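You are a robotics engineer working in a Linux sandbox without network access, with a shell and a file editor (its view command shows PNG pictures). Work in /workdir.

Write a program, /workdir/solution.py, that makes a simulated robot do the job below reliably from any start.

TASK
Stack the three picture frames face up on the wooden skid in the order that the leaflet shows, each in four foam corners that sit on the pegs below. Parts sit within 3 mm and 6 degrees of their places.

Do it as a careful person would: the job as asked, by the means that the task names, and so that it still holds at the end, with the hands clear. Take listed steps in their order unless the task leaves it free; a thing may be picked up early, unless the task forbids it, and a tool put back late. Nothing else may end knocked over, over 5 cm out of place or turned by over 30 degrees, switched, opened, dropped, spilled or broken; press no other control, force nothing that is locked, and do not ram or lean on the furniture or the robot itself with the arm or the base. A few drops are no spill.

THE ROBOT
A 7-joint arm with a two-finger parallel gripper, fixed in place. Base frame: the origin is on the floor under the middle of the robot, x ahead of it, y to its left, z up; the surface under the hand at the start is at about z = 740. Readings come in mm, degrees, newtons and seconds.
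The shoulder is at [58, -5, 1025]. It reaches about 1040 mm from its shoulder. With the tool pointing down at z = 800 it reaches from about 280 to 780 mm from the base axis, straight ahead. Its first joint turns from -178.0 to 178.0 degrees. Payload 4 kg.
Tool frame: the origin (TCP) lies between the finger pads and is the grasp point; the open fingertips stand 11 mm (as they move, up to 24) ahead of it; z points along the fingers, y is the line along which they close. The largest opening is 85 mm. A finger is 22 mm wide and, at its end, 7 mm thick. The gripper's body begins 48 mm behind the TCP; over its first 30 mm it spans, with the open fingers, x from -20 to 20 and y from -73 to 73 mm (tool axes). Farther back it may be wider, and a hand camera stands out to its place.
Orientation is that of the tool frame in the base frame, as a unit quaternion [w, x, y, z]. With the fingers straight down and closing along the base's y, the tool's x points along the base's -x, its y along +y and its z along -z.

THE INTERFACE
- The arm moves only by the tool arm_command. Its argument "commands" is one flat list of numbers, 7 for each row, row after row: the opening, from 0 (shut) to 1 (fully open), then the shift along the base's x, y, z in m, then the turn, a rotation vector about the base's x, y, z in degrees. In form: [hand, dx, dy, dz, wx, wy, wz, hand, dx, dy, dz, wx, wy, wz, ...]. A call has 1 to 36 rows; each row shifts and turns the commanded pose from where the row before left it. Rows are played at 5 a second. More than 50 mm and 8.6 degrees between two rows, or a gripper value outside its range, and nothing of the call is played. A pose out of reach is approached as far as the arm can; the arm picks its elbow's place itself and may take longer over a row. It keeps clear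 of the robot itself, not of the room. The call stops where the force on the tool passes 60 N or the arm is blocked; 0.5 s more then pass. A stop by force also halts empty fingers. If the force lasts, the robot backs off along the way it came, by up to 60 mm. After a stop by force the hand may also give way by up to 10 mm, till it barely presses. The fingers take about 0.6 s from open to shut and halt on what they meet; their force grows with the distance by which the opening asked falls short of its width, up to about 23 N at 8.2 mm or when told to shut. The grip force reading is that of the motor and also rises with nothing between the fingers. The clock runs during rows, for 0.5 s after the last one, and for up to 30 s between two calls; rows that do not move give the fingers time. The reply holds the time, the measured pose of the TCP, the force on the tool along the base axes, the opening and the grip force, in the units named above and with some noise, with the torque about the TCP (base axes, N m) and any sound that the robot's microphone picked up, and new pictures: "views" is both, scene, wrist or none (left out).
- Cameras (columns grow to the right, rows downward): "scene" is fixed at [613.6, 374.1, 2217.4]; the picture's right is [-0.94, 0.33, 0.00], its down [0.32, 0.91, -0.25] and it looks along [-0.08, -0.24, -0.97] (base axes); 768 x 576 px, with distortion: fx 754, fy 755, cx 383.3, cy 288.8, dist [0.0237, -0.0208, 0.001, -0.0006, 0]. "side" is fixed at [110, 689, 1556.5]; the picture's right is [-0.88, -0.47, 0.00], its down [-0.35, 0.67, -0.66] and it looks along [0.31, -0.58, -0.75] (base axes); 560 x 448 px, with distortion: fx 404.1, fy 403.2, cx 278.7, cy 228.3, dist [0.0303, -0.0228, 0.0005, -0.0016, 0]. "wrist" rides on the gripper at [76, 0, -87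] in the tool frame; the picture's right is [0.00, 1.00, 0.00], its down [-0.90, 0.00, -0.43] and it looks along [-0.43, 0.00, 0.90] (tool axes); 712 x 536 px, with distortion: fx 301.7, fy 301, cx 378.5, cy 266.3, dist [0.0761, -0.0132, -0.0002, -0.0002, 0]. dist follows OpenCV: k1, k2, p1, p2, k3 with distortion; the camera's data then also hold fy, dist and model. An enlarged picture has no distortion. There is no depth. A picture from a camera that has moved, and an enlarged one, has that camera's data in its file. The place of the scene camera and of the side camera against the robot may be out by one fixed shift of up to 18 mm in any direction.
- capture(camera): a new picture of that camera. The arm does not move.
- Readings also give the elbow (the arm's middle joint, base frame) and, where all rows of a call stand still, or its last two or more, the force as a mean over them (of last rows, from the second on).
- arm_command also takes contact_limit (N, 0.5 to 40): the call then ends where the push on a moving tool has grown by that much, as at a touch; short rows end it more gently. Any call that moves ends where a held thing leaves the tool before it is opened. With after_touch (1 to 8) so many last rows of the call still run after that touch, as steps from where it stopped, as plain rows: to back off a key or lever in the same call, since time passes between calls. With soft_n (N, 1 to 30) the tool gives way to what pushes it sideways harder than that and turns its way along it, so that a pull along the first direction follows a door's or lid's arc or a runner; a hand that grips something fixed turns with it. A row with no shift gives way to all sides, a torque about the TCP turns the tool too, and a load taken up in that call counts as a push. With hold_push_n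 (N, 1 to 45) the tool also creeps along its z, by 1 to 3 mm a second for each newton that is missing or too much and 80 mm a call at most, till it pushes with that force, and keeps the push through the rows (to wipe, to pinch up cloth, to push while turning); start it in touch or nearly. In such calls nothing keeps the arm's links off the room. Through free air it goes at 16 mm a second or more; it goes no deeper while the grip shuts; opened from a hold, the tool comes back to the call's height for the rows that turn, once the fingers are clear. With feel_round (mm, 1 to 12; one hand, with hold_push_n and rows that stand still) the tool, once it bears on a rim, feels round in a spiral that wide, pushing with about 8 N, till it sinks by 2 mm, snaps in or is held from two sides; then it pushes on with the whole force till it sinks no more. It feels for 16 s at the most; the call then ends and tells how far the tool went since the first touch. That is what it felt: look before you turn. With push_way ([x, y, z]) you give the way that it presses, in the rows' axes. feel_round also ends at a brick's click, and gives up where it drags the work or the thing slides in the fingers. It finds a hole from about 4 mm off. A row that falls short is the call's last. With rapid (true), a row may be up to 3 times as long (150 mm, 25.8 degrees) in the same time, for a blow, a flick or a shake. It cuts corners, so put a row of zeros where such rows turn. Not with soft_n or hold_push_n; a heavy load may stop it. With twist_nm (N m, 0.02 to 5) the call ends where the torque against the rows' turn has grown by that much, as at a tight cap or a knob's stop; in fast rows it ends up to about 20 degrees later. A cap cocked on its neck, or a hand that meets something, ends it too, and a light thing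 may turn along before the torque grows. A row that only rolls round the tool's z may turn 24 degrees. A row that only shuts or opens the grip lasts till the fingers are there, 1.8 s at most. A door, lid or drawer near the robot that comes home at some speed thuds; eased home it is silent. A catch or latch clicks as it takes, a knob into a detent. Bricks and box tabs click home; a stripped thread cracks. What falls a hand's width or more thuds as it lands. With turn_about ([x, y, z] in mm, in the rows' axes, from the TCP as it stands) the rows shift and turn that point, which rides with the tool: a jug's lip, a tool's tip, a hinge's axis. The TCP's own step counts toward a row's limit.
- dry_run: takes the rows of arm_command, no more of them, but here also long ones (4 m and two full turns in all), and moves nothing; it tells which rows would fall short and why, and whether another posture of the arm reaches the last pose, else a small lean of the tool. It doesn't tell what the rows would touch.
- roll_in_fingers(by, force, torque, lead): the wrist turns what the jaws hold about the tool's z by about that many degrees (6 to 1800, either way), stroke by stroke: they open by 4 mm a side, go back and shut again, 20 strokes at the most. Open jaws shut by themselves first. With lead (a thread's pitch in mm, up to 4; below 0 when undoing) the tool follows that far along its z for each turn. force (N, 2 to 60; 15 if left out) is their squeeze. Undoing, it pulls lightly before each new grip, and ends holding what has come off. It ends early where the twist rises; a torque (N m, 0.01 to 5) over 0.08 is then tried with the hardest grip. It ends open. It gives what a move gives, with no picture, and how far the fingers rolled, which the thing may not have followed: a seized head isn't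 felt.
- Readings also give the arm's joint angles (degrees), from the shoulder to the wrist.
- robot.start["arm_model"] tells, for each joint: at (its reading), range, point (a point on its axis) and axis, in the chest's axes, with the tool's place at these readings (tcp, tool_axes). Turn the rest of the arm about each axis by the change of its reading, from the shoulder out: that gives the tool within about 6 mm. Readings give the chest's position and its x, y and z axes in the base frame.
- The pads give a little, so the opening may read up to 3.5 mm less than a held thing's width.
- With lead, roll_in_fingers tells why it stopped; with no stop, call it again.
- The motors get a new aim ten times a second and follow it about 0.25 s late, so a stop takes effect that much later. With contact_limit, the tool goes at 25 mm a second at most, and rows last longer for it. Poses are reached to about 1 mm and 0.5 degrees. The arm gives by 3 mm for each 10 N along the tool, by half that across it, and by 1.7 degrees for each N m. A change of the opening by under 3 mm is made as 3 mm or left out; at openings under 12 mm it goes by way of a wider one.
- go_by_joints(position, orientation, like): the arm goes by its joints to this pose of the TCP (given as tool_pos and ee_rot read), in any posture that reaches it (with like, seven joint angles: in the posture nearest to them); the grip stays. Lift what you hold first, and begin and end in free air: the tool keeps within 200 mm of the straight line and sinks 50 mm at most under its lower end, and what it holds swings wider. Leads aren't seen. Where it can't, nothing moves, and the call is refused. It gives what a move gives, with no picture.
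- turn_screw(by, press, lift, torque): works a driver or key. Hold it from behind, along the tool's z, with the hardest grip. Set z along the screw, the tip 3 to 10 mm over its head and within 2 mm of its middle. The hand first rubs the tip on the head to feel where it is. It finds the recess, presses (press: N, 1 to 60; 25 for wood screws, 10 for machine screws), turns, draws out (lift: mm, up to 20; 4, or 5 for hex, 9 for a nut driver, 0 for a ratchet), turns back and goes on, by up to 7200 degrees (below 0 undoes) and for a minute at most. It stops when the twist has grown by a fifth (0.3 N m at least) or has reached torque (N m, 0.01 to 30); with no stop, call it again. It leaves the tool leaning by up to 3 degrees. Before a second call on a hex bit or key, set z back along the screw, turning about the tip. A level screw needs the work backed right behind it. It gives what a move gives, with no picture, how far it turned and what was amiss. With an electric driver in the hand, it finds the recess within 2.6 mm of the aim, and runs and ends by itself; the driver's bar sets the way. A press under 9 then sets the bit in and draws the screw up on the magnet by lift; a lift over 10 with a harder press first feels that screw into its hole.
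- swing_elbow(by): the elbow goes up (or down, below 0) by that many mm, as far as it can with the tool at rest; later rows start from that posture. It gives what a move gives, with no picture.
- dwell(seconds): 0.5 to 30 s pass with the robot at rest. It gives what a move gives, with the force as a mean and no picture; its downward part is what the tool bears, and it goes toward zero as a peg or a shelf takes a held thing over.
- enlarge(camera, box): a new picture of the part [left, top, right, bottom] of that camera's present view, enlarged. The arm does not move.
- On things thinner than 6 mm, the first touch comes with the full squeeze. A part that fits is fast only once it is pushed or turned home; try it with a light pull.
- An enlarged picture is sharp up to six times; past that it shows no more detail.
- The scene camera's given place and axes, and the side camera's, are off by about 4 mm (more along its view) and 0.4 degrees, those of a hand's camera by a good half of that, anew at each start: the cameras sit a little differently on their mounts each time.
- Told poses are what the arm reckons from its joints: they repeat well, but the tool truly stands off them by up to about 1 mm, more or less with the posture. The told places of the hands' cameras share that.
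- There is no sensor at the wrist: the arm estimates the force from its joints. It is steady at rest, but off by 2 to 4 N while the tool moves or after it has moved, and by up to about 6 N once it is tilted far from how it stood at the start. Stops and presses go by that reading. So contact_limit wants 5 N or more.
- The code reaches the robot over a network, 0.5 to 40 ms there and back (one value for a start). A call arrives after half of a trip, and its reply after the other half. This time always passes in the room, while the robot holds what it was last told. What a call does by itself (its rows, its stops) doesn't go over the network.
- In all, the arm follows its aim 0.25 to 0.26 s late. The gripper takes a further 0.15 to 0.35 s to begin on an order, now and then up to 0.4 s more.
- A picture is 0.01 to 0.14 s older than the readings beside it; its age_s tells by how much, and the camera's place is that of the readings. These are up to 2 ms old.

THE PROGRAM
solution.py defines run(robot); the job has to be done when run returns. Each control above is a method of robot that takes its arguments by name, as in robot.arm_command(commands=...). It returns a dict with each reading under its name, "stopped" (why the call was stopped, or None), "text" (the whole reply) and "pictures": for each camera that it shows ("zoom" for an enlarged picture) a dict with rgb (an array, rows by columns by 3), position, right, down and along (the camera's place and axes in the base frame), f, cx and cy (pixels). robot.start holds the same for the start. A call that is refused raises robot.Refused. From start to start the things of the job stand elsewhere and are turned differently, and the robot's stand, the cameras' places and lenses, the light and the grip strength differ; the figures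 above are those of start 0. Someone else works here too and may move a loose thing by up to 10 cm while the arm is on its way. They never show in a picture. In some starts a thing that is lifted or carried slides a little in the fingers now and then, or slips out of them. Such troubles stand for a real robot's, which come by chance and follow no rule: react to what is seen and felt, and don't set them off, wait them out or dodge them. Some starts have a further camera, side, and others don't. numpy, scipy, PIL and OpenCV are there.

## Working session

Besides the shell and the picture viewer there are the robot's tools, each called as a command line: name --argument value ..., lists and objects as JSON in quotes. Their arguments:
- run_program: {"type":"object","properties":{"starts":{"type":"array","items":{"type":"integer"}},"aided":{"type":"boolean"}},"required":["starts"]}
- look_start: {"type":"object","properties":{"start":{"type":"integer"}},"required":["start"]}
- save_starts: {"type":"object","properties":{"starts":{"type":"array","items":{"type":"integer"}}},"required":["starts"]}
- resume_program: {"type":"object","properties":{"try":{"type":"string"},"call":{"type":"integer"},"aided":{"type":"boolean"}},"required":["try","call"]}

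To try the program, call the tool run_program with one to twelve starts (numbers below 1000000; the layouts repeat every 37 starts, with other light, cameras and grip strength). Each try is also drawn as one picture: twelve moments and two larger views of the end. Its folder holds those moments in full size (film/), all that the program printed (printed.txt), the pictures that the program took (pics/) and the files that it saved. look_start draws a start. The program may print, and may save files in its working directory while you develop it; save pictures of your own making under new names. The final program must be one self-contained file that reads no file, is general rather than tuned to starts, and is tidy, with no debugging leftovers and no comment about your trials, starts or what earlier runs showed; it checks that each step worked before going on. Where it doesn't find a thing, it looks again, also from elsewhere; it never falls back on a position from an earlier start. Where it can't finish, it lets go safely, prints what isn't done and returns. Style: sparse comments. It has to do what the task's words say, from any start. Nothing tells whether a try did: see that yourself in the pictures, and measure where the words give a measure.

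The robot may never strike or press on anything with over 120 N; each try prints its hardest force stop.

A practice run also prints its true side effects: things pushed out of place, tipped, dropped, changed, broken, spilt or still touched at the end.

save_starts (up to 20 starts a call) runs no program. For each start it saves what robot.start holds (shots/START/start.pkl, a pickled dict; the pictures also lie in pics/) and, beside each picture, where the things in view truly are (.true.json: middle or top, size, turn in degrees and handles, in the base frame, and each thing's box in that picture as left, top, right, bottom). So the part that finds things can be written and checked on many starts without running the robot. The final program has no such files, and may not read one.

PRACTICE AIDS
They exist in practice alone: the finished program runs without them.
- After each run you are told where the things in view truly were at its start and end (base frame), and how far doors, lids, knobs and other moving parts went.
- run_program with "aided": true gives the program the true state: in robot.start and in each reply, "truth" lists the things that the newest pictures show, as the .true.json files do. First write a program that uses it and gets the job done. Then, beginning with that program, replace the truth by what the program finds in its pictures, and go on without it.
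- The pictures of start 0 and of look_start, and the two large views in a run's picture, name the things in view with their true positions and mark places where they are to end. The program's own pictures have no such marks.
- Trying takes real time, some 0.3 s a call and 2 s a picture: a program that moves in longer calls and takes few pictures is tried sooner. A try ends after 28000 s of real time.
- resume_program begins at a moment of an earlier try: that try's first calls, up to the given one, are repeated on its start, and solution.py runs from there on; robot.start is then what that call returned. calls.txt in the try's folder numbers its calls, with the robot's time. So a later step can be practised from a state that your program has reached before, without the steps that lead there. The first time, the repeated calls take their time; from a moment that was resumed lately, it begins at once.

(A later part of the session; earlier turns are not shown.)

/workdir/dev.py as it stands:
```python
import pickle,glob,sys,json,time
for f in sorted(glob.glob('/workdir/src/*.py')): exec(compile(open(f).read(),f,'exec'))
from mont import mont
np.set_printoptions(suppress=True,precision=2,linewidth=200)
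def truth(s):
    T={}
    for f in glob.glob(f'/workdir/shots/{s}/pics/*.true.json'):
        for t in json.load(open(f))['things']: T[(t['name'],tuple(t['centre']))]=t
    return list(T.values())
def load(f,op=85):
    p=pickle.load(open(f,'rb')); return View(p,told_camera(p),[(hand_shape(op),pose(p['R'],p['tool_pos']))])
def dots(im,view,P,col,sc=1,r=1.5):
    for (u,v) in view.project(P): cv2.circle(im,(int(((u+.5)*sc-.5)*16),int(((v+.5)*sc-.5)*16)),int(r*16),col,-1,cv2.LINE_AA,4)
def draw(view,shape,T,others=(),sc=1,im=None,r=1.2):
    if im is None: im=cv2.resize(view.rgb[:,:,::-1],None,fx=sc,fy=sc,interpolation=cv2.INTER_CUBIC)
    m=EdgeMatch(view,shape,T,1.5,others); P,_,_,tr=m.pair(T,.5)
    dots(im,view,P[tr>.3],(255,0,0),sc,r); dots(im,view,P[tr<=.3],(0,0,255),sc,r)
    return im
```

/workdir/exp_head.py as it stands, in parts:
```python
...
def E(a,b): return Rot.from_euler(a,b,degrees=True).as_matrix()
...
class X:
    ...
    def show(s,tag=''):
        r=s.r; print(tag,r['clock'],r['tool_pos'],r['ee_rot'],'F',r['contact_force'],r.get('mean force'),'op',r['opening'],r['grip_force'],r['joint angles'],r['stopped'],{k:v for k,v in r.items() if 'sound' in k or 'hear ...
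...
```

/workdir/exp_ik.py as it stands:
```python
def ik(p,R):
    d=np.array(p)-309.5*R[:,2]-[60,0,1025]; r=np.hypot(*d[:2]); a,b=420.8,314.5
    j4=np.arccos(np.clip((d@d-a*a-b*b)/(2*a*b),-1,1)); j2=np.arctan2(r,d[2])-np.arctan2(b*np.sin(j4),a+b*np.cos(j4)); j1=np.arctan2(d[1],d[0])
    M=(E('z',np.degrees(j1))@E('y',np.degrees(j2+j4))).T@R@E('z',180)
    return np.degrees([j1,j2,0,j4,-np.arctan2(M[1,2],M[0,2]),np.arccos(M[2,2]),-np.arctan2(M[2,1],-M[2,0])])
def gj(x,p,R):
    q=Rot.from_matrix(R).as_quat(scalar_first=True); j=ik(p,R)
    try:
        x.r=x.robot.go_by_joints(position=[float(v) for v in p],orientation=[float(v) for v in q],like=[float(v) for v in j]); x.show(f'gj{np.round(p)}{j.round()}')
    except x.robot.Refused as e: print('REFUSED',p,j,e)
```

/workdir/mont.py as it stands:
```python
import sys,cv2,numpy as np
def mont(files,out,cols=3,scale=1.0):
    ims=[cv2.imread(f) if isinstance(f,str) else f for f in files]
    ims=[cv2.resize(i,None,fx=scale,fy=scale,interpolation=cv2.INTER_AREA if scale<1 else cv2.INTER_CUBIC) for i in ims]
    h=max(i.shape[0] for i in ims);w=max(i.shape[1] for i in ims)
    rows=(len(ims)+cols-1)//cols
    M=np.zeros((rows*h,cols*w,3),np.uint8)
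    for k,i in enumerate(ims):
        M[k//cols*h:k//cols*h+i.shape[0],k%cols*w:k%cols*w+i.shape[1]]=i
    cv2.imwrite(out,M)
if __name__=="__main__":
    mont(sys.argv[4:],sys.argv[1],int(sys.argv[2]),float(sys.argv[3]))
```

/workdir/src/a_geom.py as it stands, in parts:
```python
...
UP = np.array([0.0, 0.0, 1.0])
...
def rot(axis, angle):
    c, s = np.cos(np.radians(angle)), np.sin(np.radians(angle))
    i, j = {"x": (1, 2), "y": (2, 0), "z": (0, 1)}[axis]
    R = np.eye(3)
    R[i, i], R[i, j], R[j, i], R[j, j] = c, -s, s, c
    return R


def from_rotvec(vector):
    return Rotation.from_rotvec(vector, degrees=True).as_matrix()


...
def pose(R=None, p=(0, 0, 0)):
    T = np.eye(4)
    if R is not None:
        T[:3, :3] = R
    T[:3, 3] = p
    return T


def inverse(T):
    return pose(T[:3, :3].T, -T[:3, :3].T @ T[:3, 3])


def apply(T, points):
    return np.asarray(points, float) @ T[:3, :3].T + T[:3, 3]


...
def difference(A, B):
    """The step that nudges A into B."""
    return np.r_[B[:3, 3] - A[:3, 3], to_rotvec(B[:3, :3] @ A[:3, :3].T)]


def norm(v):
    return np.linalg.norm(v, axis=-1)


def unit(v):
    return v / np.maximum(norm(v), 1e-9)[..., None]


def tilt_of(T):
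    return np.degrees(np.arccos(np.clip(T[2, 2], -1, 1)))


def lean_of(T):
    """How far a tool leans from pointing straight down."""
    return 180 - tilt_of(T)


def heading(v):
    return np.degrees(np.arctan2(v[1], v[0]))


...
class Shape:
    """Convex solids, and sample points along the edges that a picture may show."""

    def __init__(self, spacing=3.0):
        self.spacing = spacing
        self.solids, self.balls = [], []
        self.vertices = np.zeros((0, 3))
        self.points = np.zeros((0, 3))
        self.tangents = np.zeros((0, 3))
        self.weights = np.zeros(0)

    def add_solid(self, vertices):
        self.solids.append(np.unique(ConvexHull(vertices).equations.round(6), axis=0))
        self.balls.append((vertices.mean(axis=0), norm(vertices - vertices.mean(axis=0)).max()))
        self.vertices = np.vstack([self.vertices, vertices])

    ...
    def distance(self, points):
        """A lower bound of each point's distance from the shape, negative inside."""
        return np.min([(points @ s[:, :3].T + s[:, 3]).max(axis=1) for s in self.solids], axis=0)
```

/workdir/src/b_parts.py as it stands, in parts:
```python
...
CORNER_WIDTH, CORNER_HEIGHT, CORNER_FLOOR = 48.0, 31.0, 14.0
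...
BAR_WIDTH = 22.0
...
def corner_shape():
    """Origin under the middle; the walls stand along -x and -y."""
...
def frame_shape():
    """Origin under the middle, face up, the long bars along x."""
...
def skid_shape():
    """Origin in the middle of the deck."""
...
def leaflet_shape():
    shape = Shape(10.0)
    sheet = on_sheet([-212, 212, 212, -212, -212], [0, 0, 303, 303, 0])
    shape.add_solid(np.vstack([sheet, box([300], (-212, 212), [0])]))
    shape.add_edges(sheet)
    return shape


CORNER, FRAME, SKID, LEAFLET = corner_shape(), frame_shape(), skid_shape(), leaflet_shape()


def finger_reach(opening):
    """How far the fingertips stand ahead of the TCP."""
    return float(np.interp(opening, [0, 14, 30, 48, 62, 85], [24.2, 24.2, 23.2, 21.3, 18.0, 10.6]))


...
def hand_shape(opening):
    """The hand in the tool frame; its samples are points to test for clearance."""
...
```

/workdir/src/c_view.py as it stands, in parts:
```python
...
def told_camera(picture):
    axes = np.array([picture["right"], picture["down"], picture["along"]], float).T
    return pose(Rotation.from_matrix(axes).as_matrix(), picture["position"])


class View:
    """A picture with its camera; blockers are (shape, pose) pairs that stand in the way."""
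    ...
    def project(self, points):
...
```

View /workdir/v/a.png

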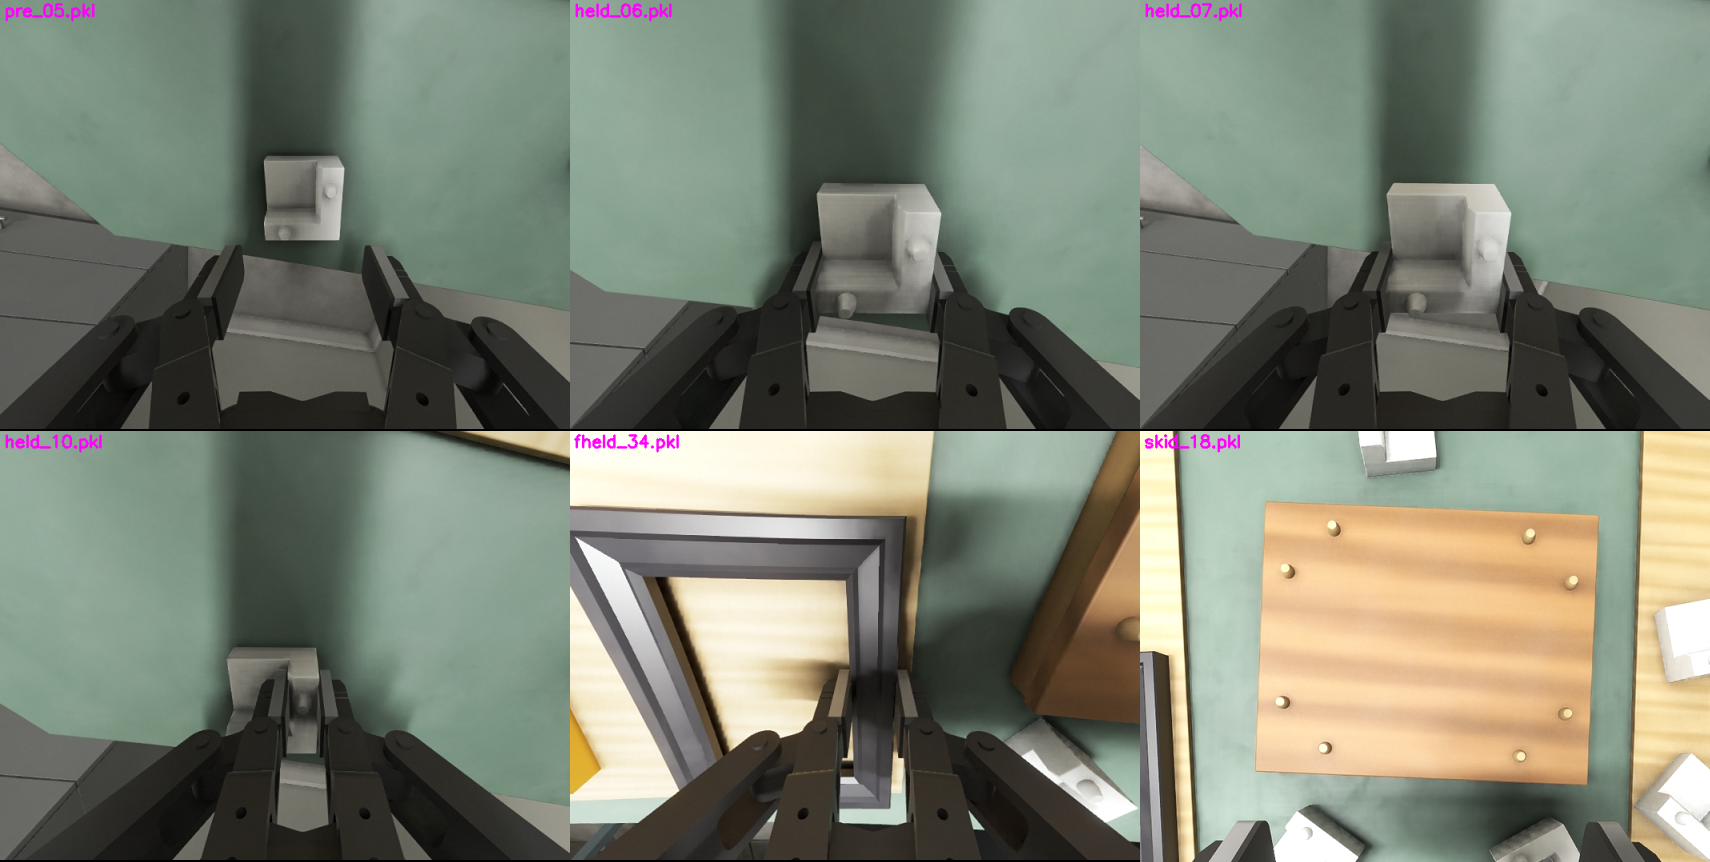

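```bash
cd /workdir; cat > src/e_reach.py <<'EOF'
# ---------------------------------------------------------------- reach and clearance

SHOULDER = np.array([60.0, 0.0, 1025.0])
UPPER_ARM, FOREARM, HAND_LENGTH = 420.8, 314.5, 309.5
JOINT_LOW = np.array([-150, -120, -1, 14, -125, 10, -160])
JOINT_HIGH = np.array([150, 120, 1, 142, 125, 110, 160])
WIDE_OPEN = 85.0


def joints_for(T):
    """Joint angles with the elbow straight up, or None where the pose is out of easy reach."""
    wrist = T[:3, 3] - HAND_LENGTH * T[:3, 2] - SHOULDER
    cosine = (wrist @ wrist - UPPER_ARM ** 2 - FOREARM ** 2) / (2 * UPPER_ARM * FOREARM)
    if abs(cosine) > 1:
        return None
    elbow = np.degrees(np.arccos(cosine))
    bend = heading([UPPER_ARM + FOREARM * cosine, FOREARM * np.sqrt(1 - cosine ** 2)])
    base, shoulder = heading(wrist), heading([wrist[2], norm(wrist[:2])]) - bend
    M = (rot("z", base) @ rot("y", shoulder + elbow)).T @ T[:3, :3] @ rot("z", 180)
    joints = np.array([base, shoulder, 0, elbow, -heading(M[:, 2]), tilt_of(M), -heading([-M[2, 0], M[2, 1]])])
    return joints if np.all((joints > JOINT_LOW) & (joints < JOINT_HIGH)) else None


def strain(T):
    """A cost that grows as a pose nears the joints' limits."""
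    joints = joints_for(T)
    if joints is None:
        return np.inf
    room = np.minimum(joints - JOINT_LOW, JOINT_HIGH - joints)[3:]
    return float(np.square((1 - room / [12, 40, 15, 50]).clip(min=0)).sum())


def forearm_points(T):
    base, shoulder = joints_for(T)[:2]
    elbow = SHOULDER + rot("z", base) @ rot("y", shoulder) @ UP * UPPER_ARM
    return np.linspace(elbow, T[:3, 3] - HAND_LENGTH * T[:3, 2], 10)


def clearance(points, obstacles, horizon=70.0):
    """The least distance of the points from the obstacles, up to the horizon."""
    least = horizon
    for shape, T in obstacles:
        near = points[norm(points - apply(T, shape.middle)) < shape.radius + horizon]
        near = near[near[:, 2] < apply(T, shape.vertices)[:, 2].max() + horizon]
        if len(near):
            least = min(least, shape.distance(apply(inverse(T), near)).min() - shape.berth)
    return least


def to_polar(T):
    """Azimuth, radius, height, roll and lean of a tool pose, about the arm's first axis."""
    offset = T[:3, 3] - SHOULDER
    R = rot("z", -heading(offset)) @ T[:3, :3]
    lean = unit(np.cross(-UP, R[:, 2])) * lean_of(T)
    return np.r_[heading(offset), norm(offset[:2]), T[2, 3], heading(from_rotvec(-lean) @ R[:, 0]), lean[:2]]


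def from_polar(polar):
    azimuth, radius, height, roll, *lean = polar
    R = from_rotvec([*lean, 0]) @ rot("z", roll) @ rot("x", 180)
    return pose(rot("z", azimuth), SHOULDER * [1, 1, 0]) @ pose(R, [radius, 0, height])


def polar_path(stops):
    path = []
    for a, b in zip(stops, stops[1:]):
        sweep = np.radians(b[0] - a[0]) * max(a[1], b[1])
        turn = abs(b[0] - a[0] + b[3] - a[3]) + norm(b[4:] - a[4:])
        count = int(np.ceil(max(norm([sweep, *(b - a)[1:3]]) / 30, turn / 7, abs(b[3] - a[3]) / 8)))
        path += [from_polar(polar) for polar in np.linspace(a, b, count + 1)[1:]]
    return path


def routes(start, goal):
    """Paths that rise, swing round the arm's base and come down; the low ones first."""
    a, b = to_polar(start), to_polar(goal)
    for level in np.arange(min(a[2], b[2]), 1200, 30.0):
        high_a, high_b = a.copy(), b.copy()
        high_a[2], high_b[2] = max(a[2], level), max(b[2], level)
        yield polar_path([a, high_a, high_b, b])
        for radius in (480, 380):
            near_a, near_b = high_a.copy(), high_b.copy()
            near_a[1], near_b[1] = min(a[1], radius + 4 * norm(a[4:])), min(b[1], radius + 4 * norm(b[4:]))
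            yield polar_path([a, high_a, near_a, near_b, high_b, b])
        middle = (high_a + high_b) / 2
        middle[1], middle[4:] = 500, 0
        yield polar_path([a, high_a, middle, high_b, b])


def backed(T, by):
    return T @ pose(p=(0, 0, -by))


Grasp = collections.namedtuple("Grasp", "tool width opening cost")


def grasps_at(point, closing, width, gaps, cost):
    """Tool poses in a part's frame that close on a point, from every side."""
    closing = np.array(closing, float)
    for side, angle, gap in itertools.product((1, -1), range(-180, 180, 5), gaps):
        y, z = side * closing, from_rotvec(closing * angle) @ -UP
        tool = backed(pose(np.c_[np.cross(y, z), y, z], point), finger_reach(width) - 11)
        yield Grasp(tool, width, width + gap, cost + (gaps[0] - gap) / 6)


def corner_grasps():
    grasps = []
    for order in ([0, 1, 2], [1, 0, 2]):
        for point, closing, width, cost in (((-14, 0, 18), (0, 1, 0), CORNER_WIDTH, 0),
                                            ((-6, 0, 18), (0, 1, 0), CORNER_WIDTH, 1),
                                            ((-16.6, 9, 28), (1, 0, 0), 15.0, 6)):
            grasps += grasps_at(np.array(point)[order], np.array(closing)[order], width, (16, 8), cost)
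    return grasps


def frame_grasps():
    grasps = []
    for side, height in itertools.product((1, -1), (14.5, 18.5)):
        for along in (0, -22, 22, -42, 42):
            grasps += grasps_at((along, side * 49, height), (0, 1, 0), BAR_WIDTH, (20, 10),
                                abs(along) / 10 + (height - 14.5) / 2)
        grasps += grasps_at((side * 69, 0, height), (1, 0, 0), BAR_WIDTH, (20, 10), 3 + (height - 14.5) / 2)
    return grasps


GRASPS = {CORNER: corner_grasps(), FRAME: frame_grasps()}


EOF
cat > src/f_arm.py <<'EOF'
# ---------------------------------------------------------------- the robot

class Trouble(Exception):
    """A step did not work."""


class Dropped(Trouble):
    """The held part has left the fingers."""


class Arm:
    """The robot's controls, in poses and views."""

    def __init__(self, robot):
        self.robot = robot
        self.note(robot.start)
        self.asked = WIDE_OPEN
        self.lens = robot.start["pictures"].get("wrist") or robot.capture(camera="wrist")["pictures"]["wrist"]
        self.told_mount = inverse(self.tool) @ told_camera(self.lens)
        self.mount = self.told_mount

    def note(self, reply):
        self.tool = pose(Rotation.from_quat(np.roll(reply["ee_rot"], -1)).as_matrix(), reply["tool_pos"])
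        self.opening, self.joints = reply["opening"], np.array(reply["joint angles"])
        return reply["stopped"]

    def play(self, steps, **options):
        rows = [[self.asked / WIDE_OPEN, *step[:3] / 1000, *step[3:]] for step in steps]
        for first in range(0, len(rows), 36):
            commands = [float(value) for row in rows[first:first + 36] for value in row]
            stopped = self.note(self.robot.arm_command(commands=commands, **options))
            if stopped:
                return stopped
        return None

    def follow(self, path, pace=35.0, **options):
        """Moves through the poses; returns why it was stopped, if it was."""
        steps = []
        for a, b in zip([self.tool, *path], path):
            step = difference(a, b)
            count = int(max(norm(step[:3]) / pace, norm(step[3:]) / 8)) + 1
            steps += [step / count] * count
        return self.play(steps + [np.zeros(6)], **options)

    def settle(self, goal, within=0.45):
        """Works off what a move has left over."""
        for _ in range(3):
            step = difference(self.tool, goal)
            if norm(step[:2]) < within and abs(step[2]) < 1.5 and norm(step[3:]) < 0.6:
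                return
            self.follow([goal])

    def set_opening(self, opening):
        if opening != self.asked:
            self.asked = opening
            self.play([np.zeros(6)] * 4)

    def go_by_joints(self, goal):
        joints = joints_for(goal)
        if joints is None:
            return False
        orientation = np.roll(Rotation.from_matrix(goal[:3, :3]).as_quat(), 1)
        try:
            return not self.note(self.robot.go_by_joints(position=goal[:3, 3].tolist(),
                                                         orientation=orientation.tolist(), like=joints.tolist()))
        except self.robot.Refused:
            return False

    def is_at(self, goal):
        step = difference(self.tool, goal)
        return norm(step[:3]) < 5 and norm(step[3:]) < 3

    def view_of(self, picture):
        camera = self.tool @ self.mount @ inverse(self.tool @ self.told_mount) @ told_camera(picture)
        return View(picture, camera, [(hand_shape(round(self.opening)), self.tool)])

    def look(self):
        return self.view_of(self.robot.capture(camera="wrist")["pictures"]["wrist"])

    def zoom(self, points):
        """An enlarged view round the points."""
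        wide = View(self.lens, self.tool @ self.mount)
        pixels, size = wide.project(points), np.array([wide.width, wide.height])
        low, high = pixels.min(axis=0).clip(0, size), pixels.max(axis=0).clip(0, size)
        half = size / 2 * np.clip(((high - low + 24) / size).max(), 0.2, 1)
        middle = ((low + high) / 2).clip(half, size - half)
        bounds = [int(value) for value in (*(middle - half), *(middle + half))]
        return self.view_of(self.robot.enlarge(camera="wrist", box=bounds)["pictures"]["zoom"])

    def viewpoint(self, target, eye, side):
        """The tool pose that shows the target clear of the fingers, with the camera on the given side."""
        sight = unit(target - eye)
        across = unit(np.cross(sight, rot("z", side)[:, 0]))
        R = np.c_[np.cross(across, sight), across, sight] @ rot("y", 10)
        return pose(R, eye - R @ self.mount[:3, 3])


EOF
python3 - <<'EOF'
p='/workdir/src/a_geom.py'; s=open(p).read()
s=s.replace('''    """Convex solids, and sample points along the edges that a picture may show."""

    def __init__(self, spacing=3.0):
        self.spacing = spacing
''','''    """Convex solids, sample points along their edges, and the extra berth that the hand gives them."""

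    def __init__(self, spacing=3.0, berth=0.0):
        self.spacing, self.berth = spacing, berth
''')
open(p,'w').write(s)
p='/workdir/src/b_parts.py'; s=open(p).read()
s=s.replace("shape = Shape(10.0)","shape = Shape(10.0, berth=12.0)")
s=s.replace('''CORNER, FRAME, SKID, LEAFLET = corner_shape(), frame_shape(), skid_shape(), leaflet_shape()
''','''def column_shape():
    """The robot's own base."""
    shape = Shape()
    shape.add_solid(np.array([rot("z", angle) @ (65, 0, z) for angle in range(0, 360, 45) for z in (-300, 70)]))
    return shape


CORNER, FRAME, SKID, LEAFLET, COLUMN = corner_shape(), frame_shape(), skid_shape(), leaflet_shape(), column_shape()
''')
open(p,'w').write(s)
EOF
python3 -c "
from dev import *
print(len(GRASPS[CORNER]),len(GRASPS[FRAME]),len(CORNER.points),len(FRAME.points),len(SKID.points))
T=from_polar([30,500,800,40,10,-20]); print(to_polar(T),joints_for(T))
exec(open('exp_ik.py').read().replace('E(','rot(')); print(ik(T[:3,3],T[:3,:3]))
for r in (220,230,240,250,260,700,720,730): print(r,joints_for(from_polar([0,r,770,0,0,0])),joints_for(from_polar([0,r,840,0,0,0])))
"
```

```text
1728 6912 329 764 380
[ 30. 500. 800.  40.  10. -20.] [ 22.4   36.43   0.   115.44 -53.43  15.43  97.97]
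[ 22.4   36.43   0.   115.44 -53.43  15.43  97.97]
220 None None
230 None [  0.    13.32   0.   141.65   0.    25.02  -0.  ]
240 None [  0.    14.25   0.   140.04   0.    25.71  -0.  ]
250 None [  0.    15.16   0.   138.42   0.    26.42  -0.  ]
260 None [  0.    16.07   0.   136.78   0.    27.15  -0.  ]
700 [ 0.   70.69  0.   34.94  0.   74.38  0.  ] [ 0.   67.19  0.   29.87  0.   82.94  0.  ]
720 [ 0.   76.28  0.   22.01  0.   81.71  0.  ] None
730 None None
```

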